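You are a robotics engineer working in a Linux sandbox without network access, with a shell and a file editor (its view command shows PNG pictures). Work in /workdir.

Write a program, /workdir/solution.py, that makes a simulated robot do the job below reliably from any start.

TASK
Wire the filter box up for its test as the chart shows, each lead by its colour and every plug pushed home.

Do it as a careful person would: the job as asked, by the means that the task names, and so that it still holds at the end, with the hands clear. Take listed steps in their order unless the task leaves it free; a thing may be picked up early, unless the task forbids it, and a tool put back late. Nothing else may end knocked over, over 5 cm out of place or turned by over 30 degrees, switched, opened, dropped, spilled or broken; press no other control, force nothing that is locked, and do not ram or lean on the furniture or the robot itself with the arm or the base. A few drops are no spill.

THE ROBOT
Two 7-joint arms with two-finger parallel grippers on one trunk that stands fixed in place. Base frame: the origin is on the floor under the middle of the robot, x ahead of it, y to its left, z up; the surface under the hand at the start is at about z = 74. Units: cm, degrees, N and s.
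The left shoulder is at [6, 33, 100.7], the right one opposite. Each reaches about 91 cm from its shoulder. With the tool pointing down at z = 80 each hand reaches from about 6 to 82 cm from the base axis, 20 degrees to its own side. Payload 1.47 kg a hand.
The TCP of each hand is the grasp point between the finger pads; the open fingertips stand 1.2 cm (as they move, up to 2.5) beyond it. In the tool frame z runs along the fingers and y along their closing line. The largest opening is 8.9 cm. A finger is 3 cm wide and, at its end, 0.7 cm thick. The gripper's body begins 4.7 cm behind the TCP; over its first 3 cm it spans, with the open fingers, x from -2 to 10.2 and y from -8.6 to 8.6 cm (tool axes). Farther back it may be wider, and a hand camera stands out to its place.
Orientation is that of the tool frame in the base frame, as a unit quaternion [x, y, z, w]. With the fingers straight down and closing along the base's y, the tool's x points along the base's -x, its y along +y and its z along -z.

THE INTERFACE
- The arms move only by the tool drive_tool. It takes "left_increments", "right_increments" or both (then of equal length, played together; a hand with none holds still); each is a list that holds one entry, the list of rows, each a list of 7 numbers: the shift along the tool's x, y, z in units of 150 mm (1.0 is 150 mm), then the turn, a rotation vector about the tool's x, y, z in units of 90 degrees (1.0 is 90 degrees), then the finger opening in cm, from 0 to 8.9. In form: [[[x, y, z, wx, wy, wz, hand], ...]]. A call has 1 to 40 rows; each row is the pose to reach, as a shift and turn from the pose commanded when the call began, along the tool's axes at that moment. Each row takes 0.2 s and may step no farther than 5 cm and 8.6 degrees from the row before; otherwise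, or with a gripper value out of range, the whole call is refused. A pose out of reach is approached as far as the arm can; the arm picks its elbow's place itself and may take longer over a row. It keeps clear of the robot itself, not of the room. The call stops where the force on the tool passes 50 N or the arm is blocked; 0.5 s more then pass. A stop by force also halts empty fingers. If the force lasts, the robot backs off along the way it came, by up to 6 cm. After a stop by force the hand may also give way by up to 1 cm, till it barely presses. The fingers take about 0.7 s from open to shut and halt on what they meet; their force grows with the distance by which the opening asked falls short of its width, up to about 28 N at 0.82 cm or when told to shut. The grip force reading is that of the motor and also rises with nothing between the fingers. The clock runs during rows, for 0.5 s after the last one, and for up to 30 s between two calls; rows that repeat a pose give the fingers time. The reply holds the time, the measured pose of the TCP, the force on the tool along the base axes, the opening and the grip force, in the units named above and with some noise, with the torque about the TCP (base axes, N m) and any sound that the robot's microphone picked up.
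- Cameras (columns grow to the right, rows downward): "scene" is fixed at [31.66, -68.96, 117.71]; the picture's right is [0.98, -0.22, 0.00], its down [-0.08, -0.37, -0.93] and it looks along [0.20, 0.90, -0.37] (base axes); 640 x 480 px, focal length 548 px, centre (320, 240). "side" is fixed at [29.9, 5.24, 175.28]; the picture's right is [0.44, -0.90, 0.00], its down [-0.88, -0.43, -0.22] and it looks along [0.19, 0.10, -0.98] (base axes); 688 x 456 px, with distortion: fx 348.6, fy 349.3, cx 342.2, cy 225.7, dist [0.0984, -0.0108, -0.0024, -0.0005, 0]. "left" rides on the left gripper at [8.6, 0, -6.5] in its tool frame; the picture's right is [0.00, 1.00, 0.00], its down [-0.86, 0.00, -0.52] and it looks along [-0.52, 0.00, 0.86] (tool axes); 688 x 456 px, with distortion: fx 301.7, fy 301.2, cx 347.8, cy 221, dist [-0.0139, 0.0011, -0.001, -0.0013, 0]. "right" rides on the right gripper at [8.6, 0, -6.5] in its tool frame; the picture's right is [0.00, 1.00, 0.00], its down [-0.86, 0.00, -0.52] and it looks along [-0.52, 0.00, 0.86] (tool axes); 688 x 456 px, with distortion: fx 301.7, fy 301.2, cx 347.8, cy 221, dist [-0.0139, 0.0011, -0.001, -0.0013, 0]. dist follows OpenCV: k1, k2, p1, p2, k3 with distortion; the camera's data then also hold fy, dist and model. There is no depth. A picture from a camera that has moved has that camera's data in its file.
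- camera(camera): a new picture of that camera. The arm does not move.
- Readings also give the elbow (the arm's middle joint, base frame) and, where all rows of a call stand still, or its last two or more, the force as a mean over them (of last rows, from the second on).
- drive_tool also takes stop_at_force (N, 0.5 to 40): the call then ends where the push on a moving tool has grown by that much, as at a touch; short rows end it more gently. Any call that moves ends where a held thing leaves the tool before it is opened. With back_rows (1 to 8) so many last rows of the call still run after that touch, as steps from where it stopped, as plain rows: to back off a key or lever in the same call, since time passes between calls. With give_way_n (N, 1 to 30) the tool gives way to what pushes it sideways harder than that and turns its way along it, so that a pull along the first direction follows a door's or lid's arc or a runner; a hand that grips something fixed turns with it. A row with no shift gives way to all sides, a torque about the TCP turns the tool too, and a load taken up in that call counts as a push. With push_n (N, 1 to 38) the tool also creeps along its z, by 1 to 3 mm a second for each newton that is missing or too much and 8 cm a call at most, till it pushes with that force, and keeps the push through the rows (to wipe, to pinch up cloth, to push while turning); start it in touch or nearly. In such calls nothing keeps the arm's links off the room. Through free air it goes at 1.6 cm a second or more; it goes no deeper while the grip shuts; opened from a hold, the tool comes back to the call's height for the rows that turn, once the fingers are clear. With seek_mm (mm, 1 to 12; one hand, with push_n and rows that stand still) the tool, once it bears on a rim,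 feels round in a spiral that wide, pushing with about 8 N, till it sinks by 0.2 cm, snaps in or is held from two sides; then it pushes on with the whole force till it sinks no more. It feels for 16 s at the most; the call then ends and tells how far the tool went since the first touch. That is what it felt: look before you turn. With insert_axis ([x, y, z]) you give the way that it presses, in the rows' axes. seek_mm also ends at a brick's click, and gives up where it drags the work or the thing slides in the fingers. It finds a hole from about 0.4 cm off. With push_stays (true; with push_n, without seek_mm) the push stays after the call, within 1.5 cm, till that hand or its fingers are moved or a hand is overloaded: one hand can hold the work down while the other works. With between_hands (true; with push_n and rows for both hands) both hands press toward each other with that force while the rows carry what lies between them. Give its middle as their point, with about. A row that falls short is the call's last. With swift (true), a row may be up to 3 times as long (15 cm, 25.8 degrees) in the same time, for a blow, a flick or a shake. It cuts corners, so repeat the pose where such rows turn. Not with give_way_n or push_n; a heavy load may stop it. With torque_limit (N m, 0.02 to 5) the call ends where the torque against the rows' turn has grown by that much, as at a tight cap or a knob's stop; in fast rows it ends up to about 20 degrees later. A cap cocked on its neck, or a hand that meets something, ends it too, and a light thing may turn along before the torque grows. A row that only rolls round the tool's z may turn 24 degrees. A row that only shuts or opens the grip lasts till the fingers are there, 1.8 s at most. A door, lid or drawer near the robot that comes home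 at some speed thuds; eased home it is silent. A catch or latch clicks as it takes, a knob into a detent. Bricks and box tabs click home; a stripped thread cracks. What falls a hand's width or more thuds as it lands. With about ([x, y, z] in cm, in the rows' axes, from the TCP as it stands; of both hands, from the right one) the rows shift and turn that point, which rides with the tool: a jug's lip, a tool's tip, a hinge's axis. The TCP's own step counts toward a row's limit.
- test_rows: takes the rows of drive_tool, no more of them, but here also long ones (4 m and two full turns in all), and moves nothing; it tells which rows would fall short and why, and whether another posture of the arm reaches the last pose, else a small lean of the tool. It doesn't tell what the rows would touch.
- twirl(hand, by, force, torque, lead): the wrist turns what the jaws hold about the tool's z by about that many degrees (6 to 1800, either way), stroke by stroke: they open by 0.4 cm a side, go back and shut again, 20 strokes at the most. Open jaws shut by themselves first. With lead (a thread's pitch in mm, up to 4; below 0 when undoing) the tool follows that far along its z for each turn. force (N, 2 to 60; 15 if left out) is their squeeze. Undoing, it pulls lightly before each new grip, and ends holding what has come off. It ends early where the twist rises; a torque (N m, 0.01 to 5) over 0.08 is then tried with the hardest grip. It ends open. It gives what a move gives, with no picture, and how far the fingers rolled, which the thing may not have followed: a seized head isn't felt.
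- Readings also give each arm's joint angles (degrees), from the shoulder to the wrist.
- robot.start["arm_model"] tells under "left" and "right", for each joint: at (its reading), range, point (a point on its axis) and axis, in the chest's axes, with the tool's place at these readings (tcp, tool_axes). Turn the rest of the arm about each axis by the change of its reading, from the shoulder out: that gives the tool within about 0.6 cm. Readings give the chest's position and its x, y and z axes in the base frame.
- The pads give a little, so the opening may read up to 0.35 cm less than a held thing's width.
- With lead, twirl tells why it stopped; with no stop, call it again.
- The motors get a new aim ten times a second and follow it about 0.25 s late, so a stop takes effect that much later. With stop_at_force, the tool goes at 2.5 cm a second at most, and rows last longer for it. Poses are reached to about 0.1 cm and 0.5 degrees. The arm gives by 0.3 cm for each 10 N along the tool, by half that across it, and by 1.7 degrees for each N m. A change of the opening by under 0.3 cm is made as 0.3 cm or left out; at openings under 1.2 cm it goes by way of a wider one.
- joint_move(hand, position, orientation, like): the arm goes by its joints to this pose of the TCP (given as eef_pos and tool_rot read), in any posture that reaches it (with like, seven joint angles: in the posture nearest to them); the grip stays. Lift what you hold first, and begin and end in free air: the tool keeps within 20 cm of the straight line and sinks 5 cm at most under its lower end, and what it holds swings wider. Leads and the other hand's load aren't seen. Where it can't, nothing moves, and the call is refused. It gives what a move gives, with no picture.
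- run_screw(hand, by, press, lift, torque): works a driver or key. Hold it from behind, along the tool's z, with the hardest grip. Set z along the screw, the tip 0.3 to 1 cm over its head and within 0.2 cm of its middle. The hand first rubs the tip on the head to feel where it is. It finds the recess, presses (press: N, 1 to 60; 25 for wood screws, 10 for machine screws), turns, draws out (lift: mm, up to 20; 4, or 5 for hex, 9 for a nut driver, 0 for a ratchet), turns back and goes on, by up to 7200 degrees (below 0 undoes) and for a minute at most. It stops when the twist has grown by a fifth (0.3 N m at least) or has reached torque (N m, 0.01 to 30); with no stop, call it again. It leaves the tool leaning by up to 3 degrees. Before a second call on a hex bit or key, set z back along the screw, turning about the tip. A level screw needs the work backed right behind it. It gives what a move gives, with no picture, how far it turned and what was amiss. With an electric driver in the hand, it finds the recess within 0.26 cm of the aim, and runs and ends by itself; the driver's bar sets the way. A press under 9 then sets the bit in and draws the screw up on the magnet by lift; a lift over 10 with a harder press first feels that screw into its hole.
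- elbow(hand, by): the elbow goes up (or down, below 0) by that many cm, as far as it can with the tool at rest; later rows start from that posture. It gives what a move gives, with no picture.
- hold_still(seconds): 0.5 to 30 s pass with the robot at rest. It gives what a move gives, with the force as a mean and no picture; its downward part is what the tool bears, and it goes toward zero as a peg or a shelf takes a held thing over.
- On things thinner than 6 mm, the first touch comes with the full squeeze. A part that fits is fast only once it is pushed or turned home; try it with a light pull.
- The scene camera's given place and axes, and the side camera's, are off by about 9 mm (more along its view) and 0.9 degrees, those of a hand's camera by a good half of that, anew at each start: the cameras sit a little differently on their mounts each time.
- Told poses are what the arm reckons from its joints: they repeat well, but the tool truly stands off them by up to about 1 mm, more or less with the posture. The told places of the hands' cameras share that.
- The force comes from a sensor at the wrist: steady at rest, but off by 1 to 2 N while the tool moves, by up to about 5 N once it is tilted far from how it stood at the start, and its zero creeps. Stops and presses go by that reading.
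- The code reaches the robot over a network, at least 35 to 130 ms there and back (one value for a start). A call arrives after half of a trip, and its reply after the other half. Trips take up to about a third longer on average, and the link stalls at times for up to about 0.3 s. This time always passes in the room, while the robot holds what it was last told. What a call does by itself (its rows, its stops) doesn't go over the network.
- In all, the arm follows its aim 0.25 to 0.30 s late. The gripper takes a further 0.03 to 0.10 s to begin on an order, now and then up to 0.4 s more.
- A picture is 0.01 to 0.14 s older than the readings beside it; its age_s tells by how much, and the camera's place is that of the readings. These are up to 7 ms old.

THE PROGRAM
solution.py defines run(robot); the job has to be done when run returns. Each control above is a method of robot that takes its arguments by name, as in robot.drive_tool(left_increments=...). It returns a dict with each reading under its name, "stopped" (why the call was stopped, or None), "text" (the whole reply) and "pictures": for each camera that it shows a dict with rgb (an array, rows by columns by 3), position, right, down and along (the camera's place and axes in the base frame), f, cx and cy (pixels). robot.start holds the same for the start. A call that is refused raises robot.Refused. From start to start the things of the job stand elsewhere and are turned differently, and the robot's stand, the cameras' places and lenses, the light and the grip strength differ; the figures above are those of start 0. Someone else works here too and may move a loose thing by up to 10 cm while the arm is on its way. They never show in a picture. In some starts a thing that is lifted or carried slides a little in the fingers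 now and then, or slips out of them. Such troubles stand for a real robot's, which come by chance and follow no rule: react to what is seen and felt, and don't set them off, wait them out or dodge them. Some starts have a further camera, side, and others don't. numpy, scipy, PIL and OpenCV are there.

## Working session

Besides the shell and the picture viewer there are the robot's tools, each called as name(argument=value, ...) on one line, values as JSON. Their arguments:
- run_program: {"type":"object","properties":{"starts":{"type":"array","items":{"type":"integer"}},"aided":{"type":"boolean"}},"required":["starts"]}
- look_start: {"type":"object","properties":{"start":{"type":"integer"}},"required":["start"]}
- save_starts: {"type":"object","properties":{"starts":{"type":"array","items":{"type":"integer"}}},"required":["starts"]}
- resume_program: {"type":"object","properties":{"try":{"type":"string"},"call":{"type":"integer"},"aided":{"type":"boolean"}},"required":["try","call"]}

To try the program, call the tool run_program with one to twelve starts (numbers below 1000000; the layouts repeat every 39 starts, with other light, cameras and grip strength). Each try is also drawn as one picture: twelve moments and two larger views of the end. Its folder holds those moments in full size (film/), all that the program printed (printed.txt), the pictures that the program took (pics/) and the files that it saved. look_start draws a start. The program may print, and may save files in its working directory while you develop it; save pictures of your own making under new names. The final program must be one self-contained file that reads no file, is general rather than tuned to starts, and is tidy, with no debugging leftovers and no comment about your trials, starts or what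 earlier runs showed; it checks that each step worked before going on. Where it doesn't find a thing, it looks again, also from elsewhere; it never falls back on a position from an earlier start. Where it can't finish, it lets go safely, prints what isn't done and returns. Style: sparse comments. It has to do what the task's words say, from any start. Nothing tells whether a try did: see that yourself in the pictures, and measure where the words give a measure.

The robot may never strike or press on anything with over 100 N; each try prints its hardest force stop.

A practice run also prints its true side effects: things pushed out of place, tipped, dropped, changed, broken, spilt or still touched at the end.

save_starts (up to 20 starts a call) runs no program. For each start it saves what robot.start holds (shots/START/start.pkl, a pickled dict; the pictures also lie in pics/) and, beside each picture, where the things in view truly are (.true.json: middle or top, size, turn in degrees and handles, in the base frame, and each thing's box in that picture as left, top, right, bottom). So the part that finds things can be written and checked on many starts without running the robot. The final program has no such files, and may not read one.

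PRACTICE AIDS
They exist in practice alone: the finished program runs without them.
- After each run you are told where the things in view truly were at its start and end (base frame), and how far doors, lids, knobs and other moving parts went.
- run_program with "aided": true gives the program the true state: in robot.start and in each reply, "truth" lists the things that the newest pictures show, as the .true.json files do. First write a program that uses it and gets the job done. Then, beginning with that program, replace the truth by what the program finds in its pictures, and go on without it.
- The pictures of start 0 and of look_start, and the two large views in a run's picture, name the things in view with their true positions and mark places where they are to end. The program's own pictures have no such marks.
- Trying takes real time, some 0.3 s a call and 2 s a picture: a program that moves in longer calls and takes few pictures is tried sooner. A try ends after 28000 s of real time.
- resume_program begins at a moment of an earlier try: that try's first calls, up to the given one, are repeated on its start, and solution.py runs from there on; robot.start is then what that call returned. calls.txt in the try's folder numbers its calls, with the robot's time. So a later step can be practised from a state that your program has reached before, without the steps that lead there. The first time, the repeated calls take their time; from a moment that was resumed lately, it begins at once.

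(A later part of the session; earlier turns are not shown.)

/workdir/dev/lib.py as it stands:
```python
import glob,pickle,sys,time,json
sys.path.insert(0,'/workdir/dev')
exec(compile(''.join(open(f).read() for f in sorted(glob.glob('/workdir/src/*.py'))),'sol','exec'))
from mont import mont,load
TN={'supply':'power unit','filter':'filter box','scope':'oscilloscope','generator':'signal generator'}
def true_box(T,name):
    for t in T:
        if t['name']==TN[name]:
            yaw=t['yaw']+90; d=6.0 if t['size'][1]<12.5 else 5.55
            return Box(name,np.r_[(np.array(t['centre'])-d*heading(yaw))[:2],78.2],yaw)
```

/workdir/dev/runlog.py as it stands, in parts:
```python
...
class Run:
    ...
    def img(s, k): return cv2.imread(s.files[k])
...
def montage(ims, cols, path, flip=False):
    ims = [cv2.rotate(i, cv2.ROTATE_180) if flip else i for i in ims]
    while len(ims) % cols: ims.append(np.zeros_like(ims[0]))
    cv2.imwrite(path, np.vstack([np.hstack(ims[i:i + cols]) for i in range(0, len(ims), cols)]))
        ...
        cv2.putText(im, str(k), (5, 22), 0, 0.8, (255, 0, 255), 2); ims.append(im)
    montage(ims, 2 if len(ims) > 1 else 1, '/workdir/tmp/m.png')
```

```bash
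cd /workdir; ls runs/014_start2; grep -E "==|grip|drag|down|shut" runs/014_start2/notes.txt | tail -62 | head -30 | cut -c1-140; cat > dev/maps.py <<'EOF'
from runlog import *
r = Run(sys.argv[1]); ims = []
for a in sys.argv[2:]:
    if a.startswith('m'):
        im = np.zeros((456, 688, 3), np.uint8); im[:, :456] = cv2.imread(r.d + '/map%s.png' % a[1:])
    else: im = r.img(int(a))
    cv2.putText(im, a, (5, 22), 0, 0.8, (255, 0, 255), 2); ims.append(cv2.resize(im, (516, 342), interpolation=cv2.INTER_AREA))
montage(ims, 3, '/workdir/tmp/m.png')
EOF
```

```text
calls.txt
film
film.png
log.pkl
map42.png
map46.png
map50.png
map54.png
map58.png
map61.png
map65.png
map69.png
map73.png
map77.png
map81.png
map85.png
map89.png
map93.png
notes.txt
pics
printed.txt
solution.py
[197|32] down [ 0.12 -0.02 -0.03] [ 0.5  0.3 -0.7]
[199|33] shut w1.40 [-1.78 -0.04  2.85] [47.91 38.62 74.69] y30 p-1.0 m0.83 err [ 0.09 -0.06 -0.01] 0 tilt 90
[226|35] == ('supply', '9V') red [44.3 45.1 74.8] 32 left ('supply', '9V')
[229|36] grip c0.0 turn 0 open 2.8 behind 1.9 firm True
[234|36] down [ 0.03 -0.04 -0.05] [ 0.2  0.3 -0.1]
[235|37] shut w1.40 [-1.84  0.03  2.91] [44.39 45.   74.68] y30 p-1.4 m0.83 err [-0.02  0.01 -0.02] 0 tilt 90
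[256|39] == ('scope', 'TRIG') blue [48.5 -8.3 74.8] -42 right ('scope', 'TRIG')
[266|42] grip c1.8 turn 12 open 3.5 behind 0.5 firm False
[271|42] down [-0.05 -0.01  0.04] [-0.2  0.   0.6]
[275|42] drag [-2.3 -1.9  0. ] 0.5 0 True [-0.1  0.   0.4]
[280|43] == ('scope', 'TRIG') blue [46.6 -9.9 74.8] -53 right ('scope', 'TRIG')
[293|46] grip c1.5 turn 0 open 2.4 behind 0.0 firm False
[298|46] down [ 0.08 -0.01  0.02] [-0.4  0.   0.5]
[302|46] drag [-4.5  0.   0. ] 1.0 0 True [-0.1 -0.1  0.2]
[308|47] == ('scope', 'TRIG') blue [42.7 -9.6 74.8] -60 right ('scope', 'TRIG')
[324|50] grip c1.9 turn -25 open 4.5 behind -0.5 firm False
[329|50] down [-0.04  0.01  0.05] [-0.2  0.   0.1]
[333|50] drag [-4.2 -1.5  0. ] 1.3 0 True [ 0.   0.  -0.2]
[340|51] == ('generator', 'OUT') green [41.2 -8.1 74.8] -50 right ('generator', 'OUT')
[352|54] grip c4.7 turn -24 open 4.5 behind 0.5 firm False
[357|54] down [ 0.02 -0.06 -0.03] [-0.3 -0.1  0.3]
[366|54] drag [4.5 0.  0. ] 0.9 0 True [-0.2 -0.2  0.1]
[373|55] == ('scope', 'TRIG') blue [ 45.  -10.5  74.8] -78 right ('scope', 'TRIG')
[388|58] grip c1.7 turn -12 open 4.5 behind -0.5 firm False
[394|58] down [ 0.02 -0.02 -0.03] [-0.4 -0.1  0.3]
[398|58] drag [-4.2  1.5  0. ] 1.1 0 True [-0.3 -0.3  0. ]
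[405|59] == ('scope', 'TRIG') blue [44.1 -8.1 74.8] -67 right ('scope', 'TRIG')
[418|61] grip c1.7 turn -12 open 4.5 behind -0.5 firm False
[423|61] down [ 0.06 -0.09 -0.01] [-0.5 -0.3  0.3]
[426|61] drag [-2.8 -1.   0. ] 1.3 0 True [-0.4 -0.4  0.1]
```

```bash
cd /workdir/dev && python maps.py 014_start2 40 m42 43 44 m46 47 48 m50 51 m54 55 59
```

```text
(no output)
```

View /workdir/tmp/m.png

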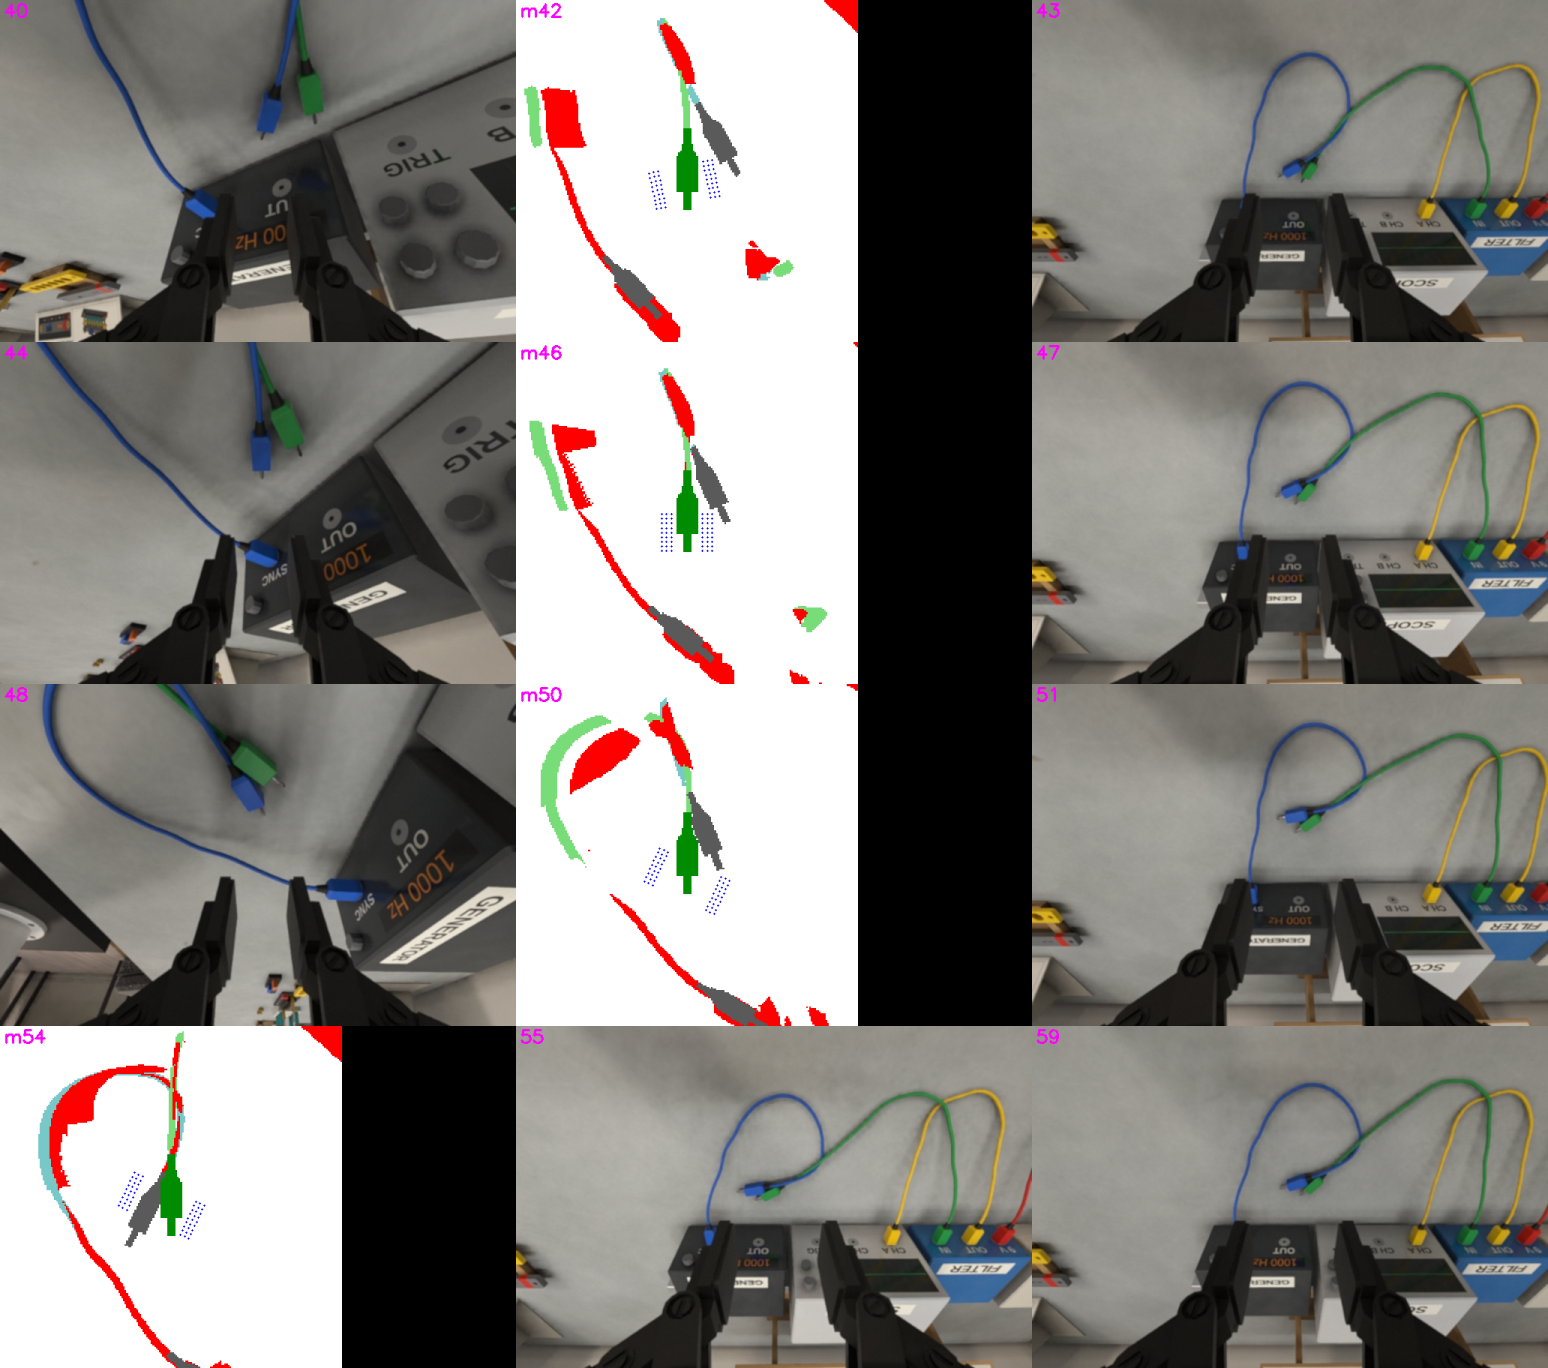

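```bash
cd /workdir && for s in 3 5 7 8; do echo "--- $s"; grep -B4 -E "NOT YET" runs/014_start$s/notes.txt | grep -v -E "rank|hands|travel|^--" | cut -c1-130; done; echo; cat runs/014_start*/notes.txt | grep -E "sock|GONE" | python -c "
import sys,re,numpy as np
L=[l for l in sys.stdin]
print(len(L), [l for l in L if 'GONE' in l])
for st in ('True','False'):
    A=np.array([[float(x) for x in re.findall(r'm(\S+) gap (\S+) aside (\S+)',l)[0]] for l in L if ') '+st in l]); print(st,len(A)); print(np.percentile(A,[0,2,10,50,90,98,100],axis=0).round(2).T)
"; grep -h -E "TRUTH" runs/014_start*/notes.txt | head -20;  grep -h -o -E "held \[[^]]*\] .* p\S+" runs/014_start*/notes.txt | awk '{print}' | cut -c1-70 | sort | awk 'NR%4==0'
```

```text
--- 3
[286|47] hover [ 43.83 -22.62  74.69] y-38 p0.0 m0.87 err [-0.02  0.03 -0.01] 0 tilt 90
[292|49] grip c2.4 turn -40 open 4.5 behind -0.5 firm False
[298|49] down [-0.01 -0.01  0.04] [-0.5  0.   0. ]
[303|49] drag [-1.  -5.9  0. ] 0.3 0 True [-0.4 -0.1 -0.1]
[305|49] NOT YET ('generator', 'OUT')
--- 5
[205|37] hover [48.24 -9.   74.8 ] y-14 p0.0 m0.91 err [0.08 0.04 0.1 ] 0 tilt 90
[215|39] grip c1.6 turn 0 open 3.5 behind 3.8 firm False
[219|39] down [-0.    0.02  0.05] [-0.2 -0.1  0. ]
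[224|39] NOT YET ('filter', 'IN')
--- 7
[116|24] hover [ 55.28 -20.63  74.71] y28 p0.0 m0.84 err [ 0.29  0.05 -0.19] 0 tilt 81
[124|26] grip c5.1 turn 0 open 3.5 behind 4.8 firm False
[129|26] down [ 0.03 -0.01 -0.  ] [0.1 0.2 0.1]
[132|26] drag [-6.1  5.1  0. ] 1.1 0 False [ 2.5 -1.9 -0.4]
[135|26] NOT YET ('scope', 'TRIG')
[314|50] hover [ 55.82 -21.54  74.71] y4 p0.0 m0.86 err [ 0.12 -0.06 -0.09] 0 tilt 87
[319|51] grip c3.2 turn -25 open 4.5 behind 3.8 firm False
[324|51] down [ 0.   -0.04  0.04] [ 0.   0.  -0.3]
[330|51] drag [-4.   6.9  0. ] 2.0 0 True [ 0.4 -1.1 -0.2]
[333|51] NOT YET ('scope', 'TRIG')
[338|53] hover [ 51.83 -16.9   74.71] y-25 p0.0 m0.92 err [0.04 0.03 0.01] 0 tilt 90
[344|55] grip c2.4 turn 40 open 4.5 behind -0.5 firm False
[350|55] down [ 0.07  0.07 -0.09] [-0.2  0.1 -0.3]
[355|55] drag [-1.   5.9  0. ] 0.4 0 True [ 0.5 -0.8 -0.5]
[358|55] NOT YET ('scope', 'TRIG')
--- 8
[147|28] hover [55.51  0.14 74.69] y-22 p0.0 m0.94 err [-0.04  0.1  -0.01] 0 tilt 90
[153|30] grip c1.1 turn 0 open 2.8 behind 2.7 firm False
[158|30] down [-0.02  0.04  0.02] [-0.4  0.3 -0.1]
[162|30] drag [-4.2 -1.5  0. ] 0.4 0 True [-0.4  0.6 -0.2]
[165|30] NOT YET ('filter', 'OUT')
[231|40] hover [56.07 -1.41 74.69] y-43 p0.0 m0.92 err [ 0.13  0.02 -0.11] 0 tilt 87
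[238|42] grip c2.0 turn 0 open 2.8 behind 5.5 firm False
[243|42] down [ 0.11  0.06 -0.04] [-0.3  0.5 -0.2]
[248|42] drag [-6.  0.  0.] 0.4 0 True [ 0.   0.5 -0.1]
[252|42] NOT YET ('filter', 'OUT')
[353|54]   > l stops so far: 1
[353|54] drag [-8.  0.  0.] 1.4 0 True [ 0.4  0.2 -0.5]
[354|54]   > l stops so far: 1
[355|54]   > l stops so far: 1
[355|54] NOT YET ('filter', 'OUT')

157 []
True 157
[[ 0.8   0.83  0.86  0.89  0.91  0.92  0.93]
 [-0.27 -0.21 -0.09  0.01  0.09  0.18  0.24]
 [-0.15 -0.1  -0.08  0.    0.06  0.14  0.23]]
False 0
[144|25] TRUTH lead blue lead [0.9 2.6 0. ]
[373|54] TRUTH lead blue lead [2.8 1.5 0. ]
[465|65] TRUTH lead blue lead [1.5 1.8 0. ]
[521|73] TRUTH lead blue lead [-2.1 -4.2  0. ]
[550|77] TRUTH lead blue lead [0.9 2.9 0. ]
[619|85] TRUTH lead blue lead [1.5 3.1 0. ]
[687|93] TRUTH lead blue lead [ 0.4 -3.3  0. ]
[97|21] TRUTH lead blue lead [ 1.2 -2.   0.3]
[110|22] TRUTH lead blue lead [ 2.3 -0.4  0.1]
[295|47] TRUTH lead blue lead [0.7 6.4 0.2]
[139|26] TRUTH lead red lead [ 1.3 -2.4  0. ]
held [ 0.01 -0.    0.03] [47.06 28.71 78.33] y0 p-0.8
held [-0.    0.   -0.01] [57.03  3.91 78.35] y0 p-0.0
held [-0.   -0.05 -0.  ] [47.07  4.05 78.08] y0 p-0.2
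held [-0.01  0.01 -0.03] [ 52.02 -30.44  78.22] y0 p0.4
held [-0.01  0.03 -0.04] [57.13  8.75 78.32] y0 p-0.0
held [-0.01 -0.   -0.05] [ 57.02 -35.51  78.33] y0 p0.3
held [-0.01 -0.03 -0.03] [51.97  1.56 78.25] y0 p0.3
held [-0.01 -0.05 -0.04] [52.03 13.99 78.15] y0 p-0.5
held [-0.02  0.02 -0.08] [51.98 21.47 78.34] y0 p0.5
held [0.   0.01 0.02] [47.02 19.21 78.19] y0 p-0.6
held [0.01 0.02 0.04] [52.2   3.96 78.14] y0 p0.0Traceback (most recent call last):
  File "<string>", line 6, in <module>
    A=np.array([[float(x) for x in re.findall(r'm(\S+) gap (\S+) aside (\S+)',l)[0]] for l in L if ') '+st in l]); print(st,len(A)); print(np.percentile(A,[0,2,10,50,90,98,100],axis=0).round(2).T)
                                                                                                                                           ~~~~~~~~~~~~~^^^^^^^^^^^^^^^^^^^^^^^^^^^^^^^^
    return _quantile_unchecked(
        a, q, axis, out, overwrite_input, method, keepdims, weights)
    return _ureduce(a,
                    func=_quantile_ureduce_func,
    ...<5 lines>...
                    overwrite_input=overwrite_input,
                    method=method)
    r = func(a, **kwargs)
    result = _quantile(arr,
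                       quantiles=q,
    ...<2 lines>...
                       out=out,
                       weights=wgt)
    slices_having_nans = np.isnan(arr[-1, ...])
                                  ~~~^^^^^^^^^
IndexError: index -1 is out of bounds for axis 0 with size 0
```

```bash
cd /workdir && grep -E "^\[3[345][0-9]\|" runs/014_start8/notes.txt | cut -c1-260 | grep -v -E "sock|rank"; grep -E "==" runs/014_start8/notes.txt runs/014_start7/notes.txt runs/014_start5/notes.txt| cut -c1-100 | cut -d: -f2 | awk '{print $1,$3,$4,$5,$6,$7,$8,$9,$10}' ; cd dev; python maps.py 014_start8 28 m30 31 40 m42 43 52 m54 55; cp ../tmp/m.png ../tmp/m1.png;  python maps.py 014_start7 23 24 m26 27 50 m51 52 53 m55
```

```text
[331|51]   > r stops so far: 1
[331|51] travel left [51.  1. 85.] as is 1.4 best 0.1 [ -30.36   16.65   70.72  114.87  -23.75   46.45 -160.45]
[333|51]   > l stops so far: 1
[335|51]   > l stops so far: 1
[335|52] loose y(53,-0,-30)
[335|52] hover [53.06 -0.38 74.69] y-30 p0.0 m0.92 err [ 0.    0.07 -0.01] 1 tilt 88
[338|52]   > l stops so far: 1
[340|53]   > l stops so far: 1
[342|54]   > l stops so far: 1
[342|54] grip c1.2 turn 0 open 2.8 behind 3.3 firm False
[343|54]   > l stops so far: 1
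[347|54]   > l stops so far: 1
[347|54] down [ 0.06 -0.02 -0.04] [ 0.2  0.4 -0.3]
[348|54]   > l stops so far: 1
[353|54]   > l stops so far: 1
[353|54] drag [-8.  0.  0.] 1.4 0 True [ 0.4  0.2 -0.5]
[354|54]   > l stops so far: 1
[355|54]   > l stops so far: 1
[355|54] NOT YET ('filter', 'OUT')
[355|54] travel left [40.  2. 96.] as is 1.3 best 0.1 [   4.76   -4.15   37.14  122.45    0.59   58.62 -138.41]
[357|54]   > l stops so far: 1
[358|54]   > l stops so far: 1
[359|54]   > l stops so far: 1
[359|55] loose y(48,0,-36)
[359|55] hands [(1.1, 'left'), (0.8, 'right')]
[359|55] == ('filter', 'OUT') yellow [48.2  0.2 74.7] -36 right ('filter', 'OUT')
[359|55] travel left [42. 33. 96.] as is 1.5 best 0.7 [   7.95  -24.55   -6.85  143.03   -4.61   56.55 -166.03]
[47|15] ('generator', 'OUT') green [ 50.3 -25.6 74.7] -12
[77|19] ('generator', 'SYNC') blue [ 46.6 -39.5 74.7] 11
[107|23] ('scope', 'CH A') yellow [49.5 -6.5 74.7] -25
[139|27] ('filter', 'OUT') yellow [55.6 0.1 74.7] -22 left
[167|31] ('filter', '9V') red [47.2 10.9 74.7] 41 left
[197|35] ('supply', '9V') red [47.3 17.5 74.7] 23 left
[227|39] ('filter', 'OUT') yellow [56.1 -1.3 74.7] -42 left
[256|43] ('filter', 'IN') green [ 52.1 -18.4 74.7] -1
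[294|47] ('scope', 'TRIG') blue [ 45.5 -32.3 74.7] 2
[328|51] ('filter', 'OUT') yellow [53.1 -0.4 74.7] -32 left
[359|55] ('filter', 'OUT') yellow [48.2 0.2 74.7] -36 right
[45|15] ('generator', 'SYNC') blue [ 40.1 -28.1 74.7] -29
[78|19] ('generator', 'OUT') green [ 48. -14.3 74.7] 24
[110|23] ('scope', 'TRIG') blue [ 55.3 -20.8 74.7] 29
[138|27] ('scope', 'CH A') yellow [45.2 -2.8 74.7] -29
[172|31] ('filter', '9V') red [47.1 12.7 74.7] -18 left
[203|35] ('supply', '9V') red [49.5 19.7 74.7] -14 left
[234|39] ('filter', 'OUT') yellow [50.8 6. 74.7] 19 left
[273|45] ('filter', 'IN') green [45.8 -7.3 74.7] 42 left
[308|49] ('scope', 'TRIG') blue [ 55.8 -21.6 74.7] 7
[335|52] ('scope', 'TRIG') blue [ 51.8 -16.8 74.7] -23
[360|56] ('scope', 'TRIG') blue [ 51.6 -11.1 74.7] 24
[40|15] ('scope', 'TRIG') blue [ 51. -24.1 74.8] -6
[72|19] ('scope', 'CH A') yellow [56. -7.4 74.8] 28
[109|24] ('filter', 'OUT') yellow [51.7 -1.4 74.8] 17 left
[139|28] ('filter', '9V') red [54.6 13. 74.8] 16 left
[168|32] ('supply', '9V') red [52.7 20.2 74.8] 22 left
[199|36] ('filter', 'IN') green [48.3 -9. 74.8] -16 right
[228|40] ('generator', 'SYNC') blue [ 50.3 -32.4 74.8] -44
[259|44] ('generator', 'OUT') green [ 47.9 -17.8 74.8] -4
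[302|50] ('filter', 'IN') green [46.7 -3.9 74.8] 58 left
```

View /workdir/tmp/m1.png

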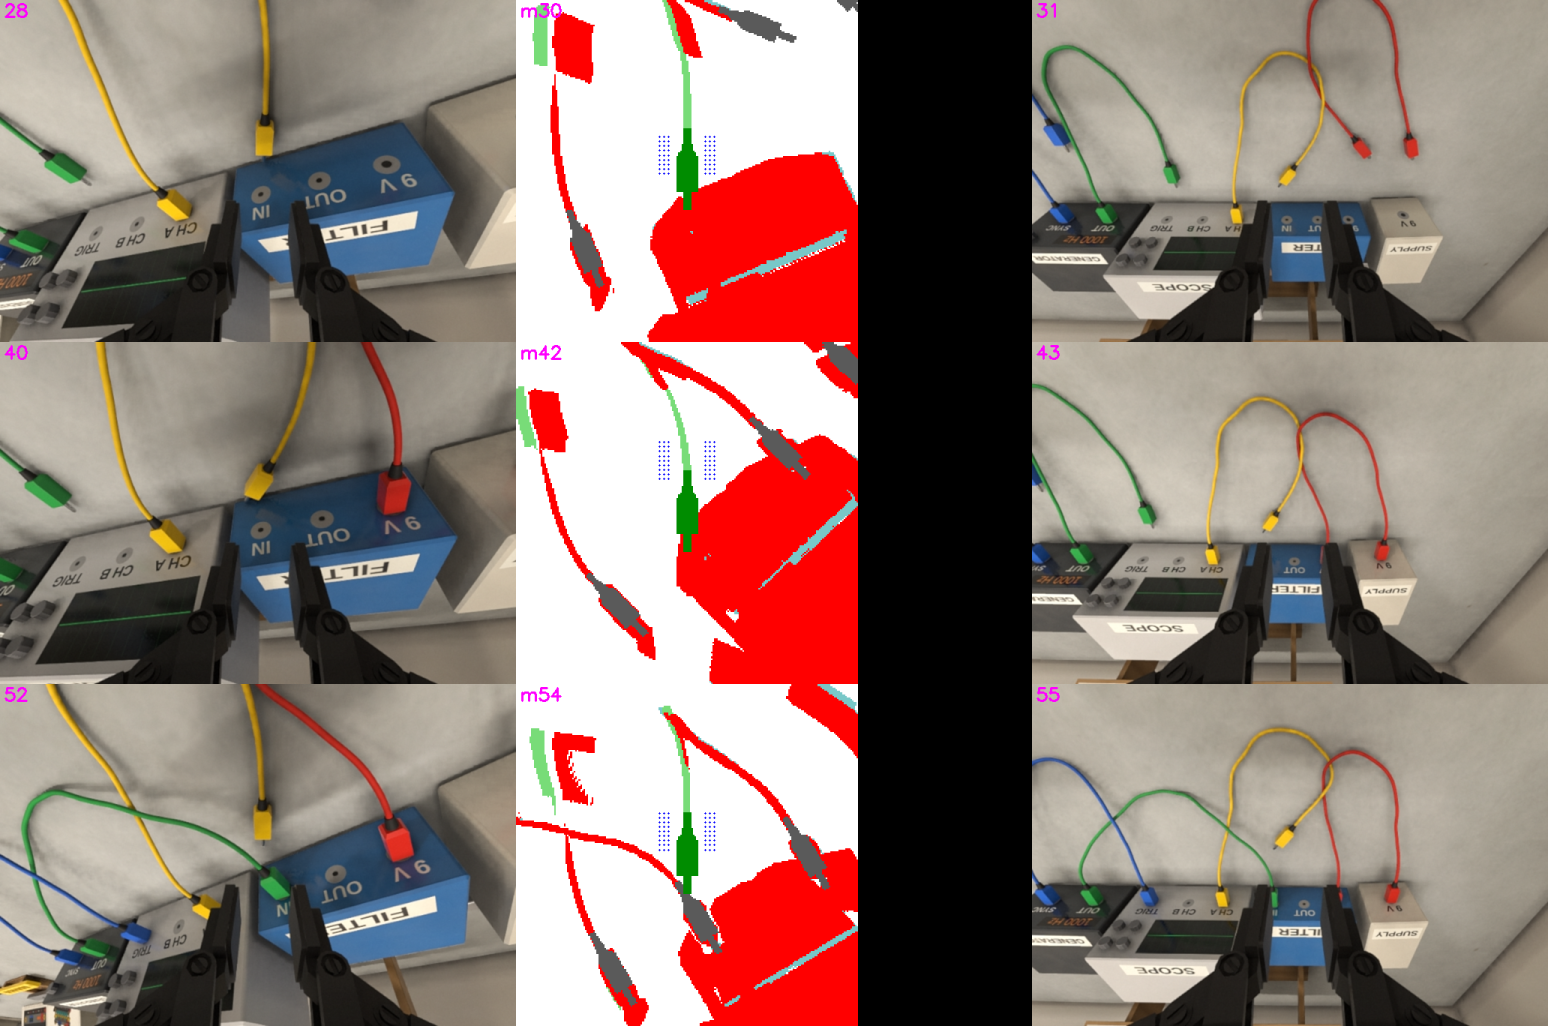

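View /workdir/tmp/m.png

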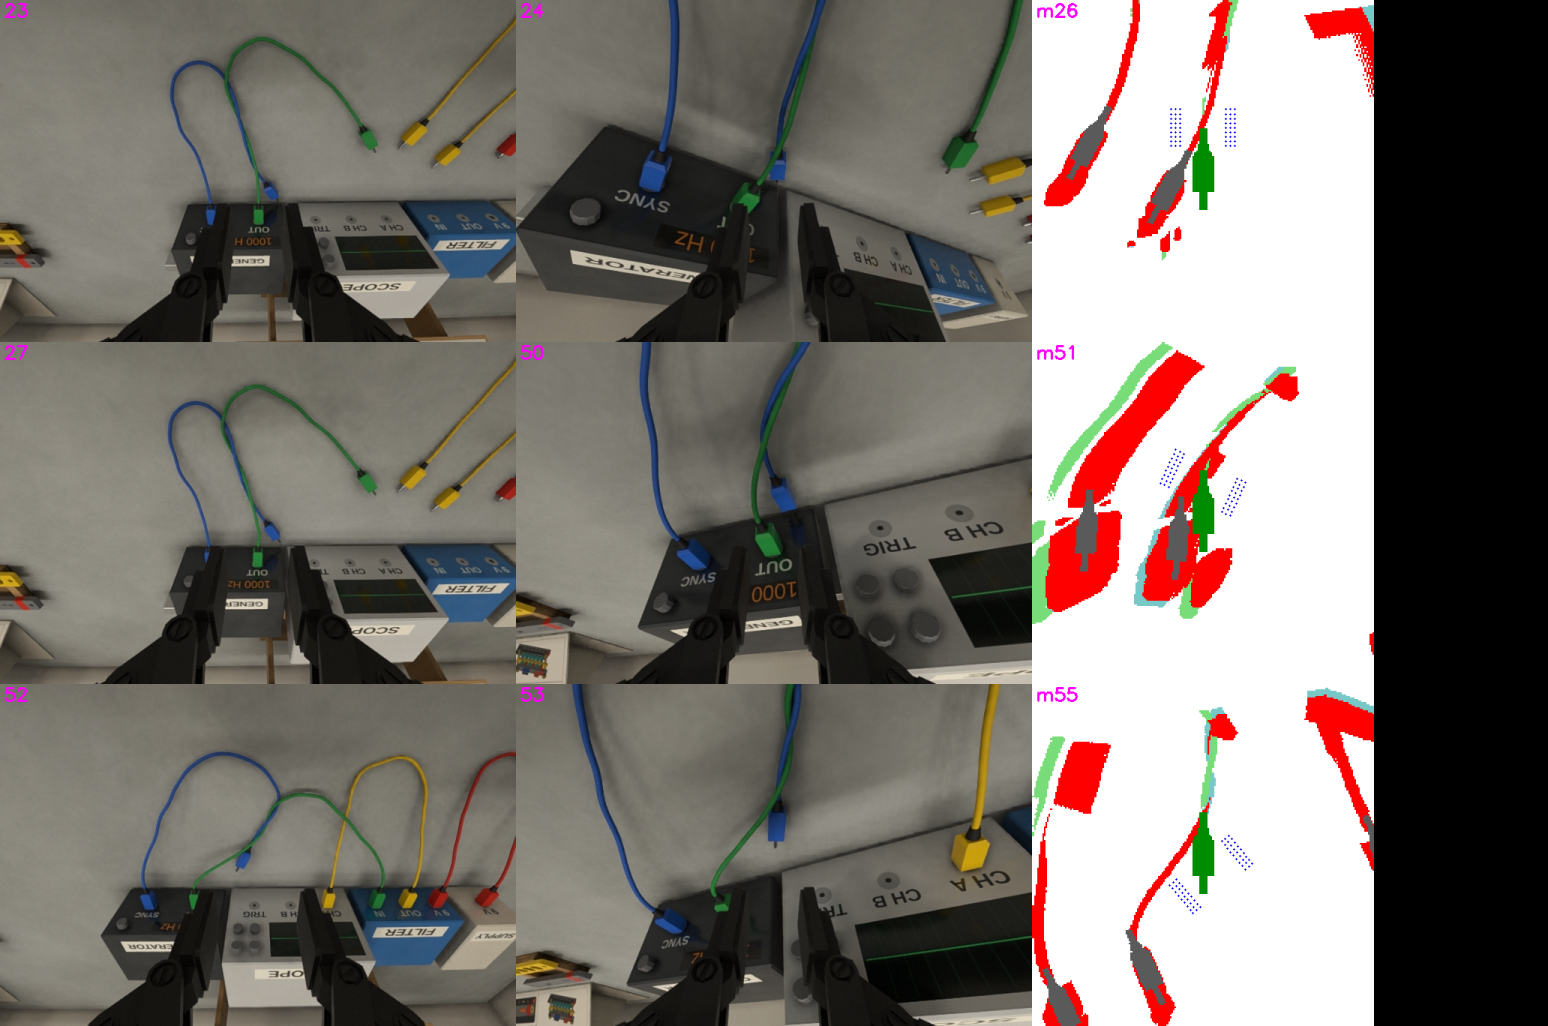

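```bash
cd /workdir && grep -n -m3 -B6 "stops so far" runs/014_start8/notes.txt | cut -c1-260 | head -14; grep -c "stops so far" runs/014_start*/notes.txt; grep -E "^\[2[012][0-9]\|" runs/014_start5/notes.txt | grep -v -E "sock|rank" | cut -c1-200; grep -h -E "mouth|seek|push" runs/01[34]_start*/{notes,printed}.txt 2>/dev/null | awk '{print $2, $3=="False"?"F":""}' | sort | uniq -c
```

```text
111-[231|40] hover [56.07 -1.41 74.69] y-43 p0.0 m0.92 err [ 0.13  0.02 -0.11] 0 tilt 87
112-[238|42] grip c2.0 turn 0 open 2.8 behind 5.5 firm False
113-[243|42] down [ 0.11  0.06 -0.04] [-0.3  0.5 -0.2]
114-[248|42] drag [-6.  0.  0.] 0.4 0 True [ 0.   0.5 -0.1]
115-[252|42] NOT YET ('filter', 'OUT')
116-[252|42] travel left [40.  4. 96.] as is 9.4 best 0.1 [   4.09   -6.5    35.94  124.57    2.22   58.42 -141.19]
117:[253|42]   > l the left forearm leant on something, up to 20 N / stops so far: 1 / stopped in row 4 (left hand): the arm was blocked (forearm on something outside); the commanded pose is now the measured one / ELBOW 39.4 > 34.5
118:[255|42]   > l the left forearm leant on something, up to 8 N / stops so far: 1
119:[256|42]   > l stops so far: 1
runs/014_start2/notes.txt:0
runs/014_start3/notes.txt:0
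runs/014_start5/notes.txt:0
runs/014_start6/notes.txt:0
runs/014_start7/notes.txt:0
runs/014_start8/notes.txt:64
[205|37] loose g(48,-9,-14) g(48,-18,-3) b(50,-33,-44)
[205|37] hover [48.24 -9.   74.8 ] y-14 p0.0 m0.91 err [0.08 0.04 0.1 ] 0 tilt 90
[210|39] travel right [46. -8. 85.] as is 100.0 best 0.1 [ 108.58  -15.85  -67.75  125.96  -33.28   56.46 -105.55]
[215|39] grip c1.6 turn 0 open 3.5 behind 3.8 firm False
[219|39] down [-0.    0.02  0.05] [-0.2 -0.1  0. ]
[224|39] NOT YET ('filter', 'IN')
[224|39] travel right [45. -7. 96.] as is 100.0 best 0.1 [  88.84   -3.3   -54.13  120.77   -5.13   58.8  -142.74]
[228|40] loose g(49,-8,-7) g(48,-18,-4) b(50,-32,-43)
[228|40] hands [(inf, 'left'), (0.1, 'right')]
[228|40] == ('generator', 'SYNC') blue [ 50.3 -32.4  74.8] -44 right ('generator', 'SYNC')
[228|40] travel right [ 48. -31.  85.] as is 101.2 best 0.1 [ 74.42 -29.4  -58.61 133.46 -43.77  62.65 -97.52]
     63 mouth 
     14 mouth F
     62 push 
     15 seek 
```

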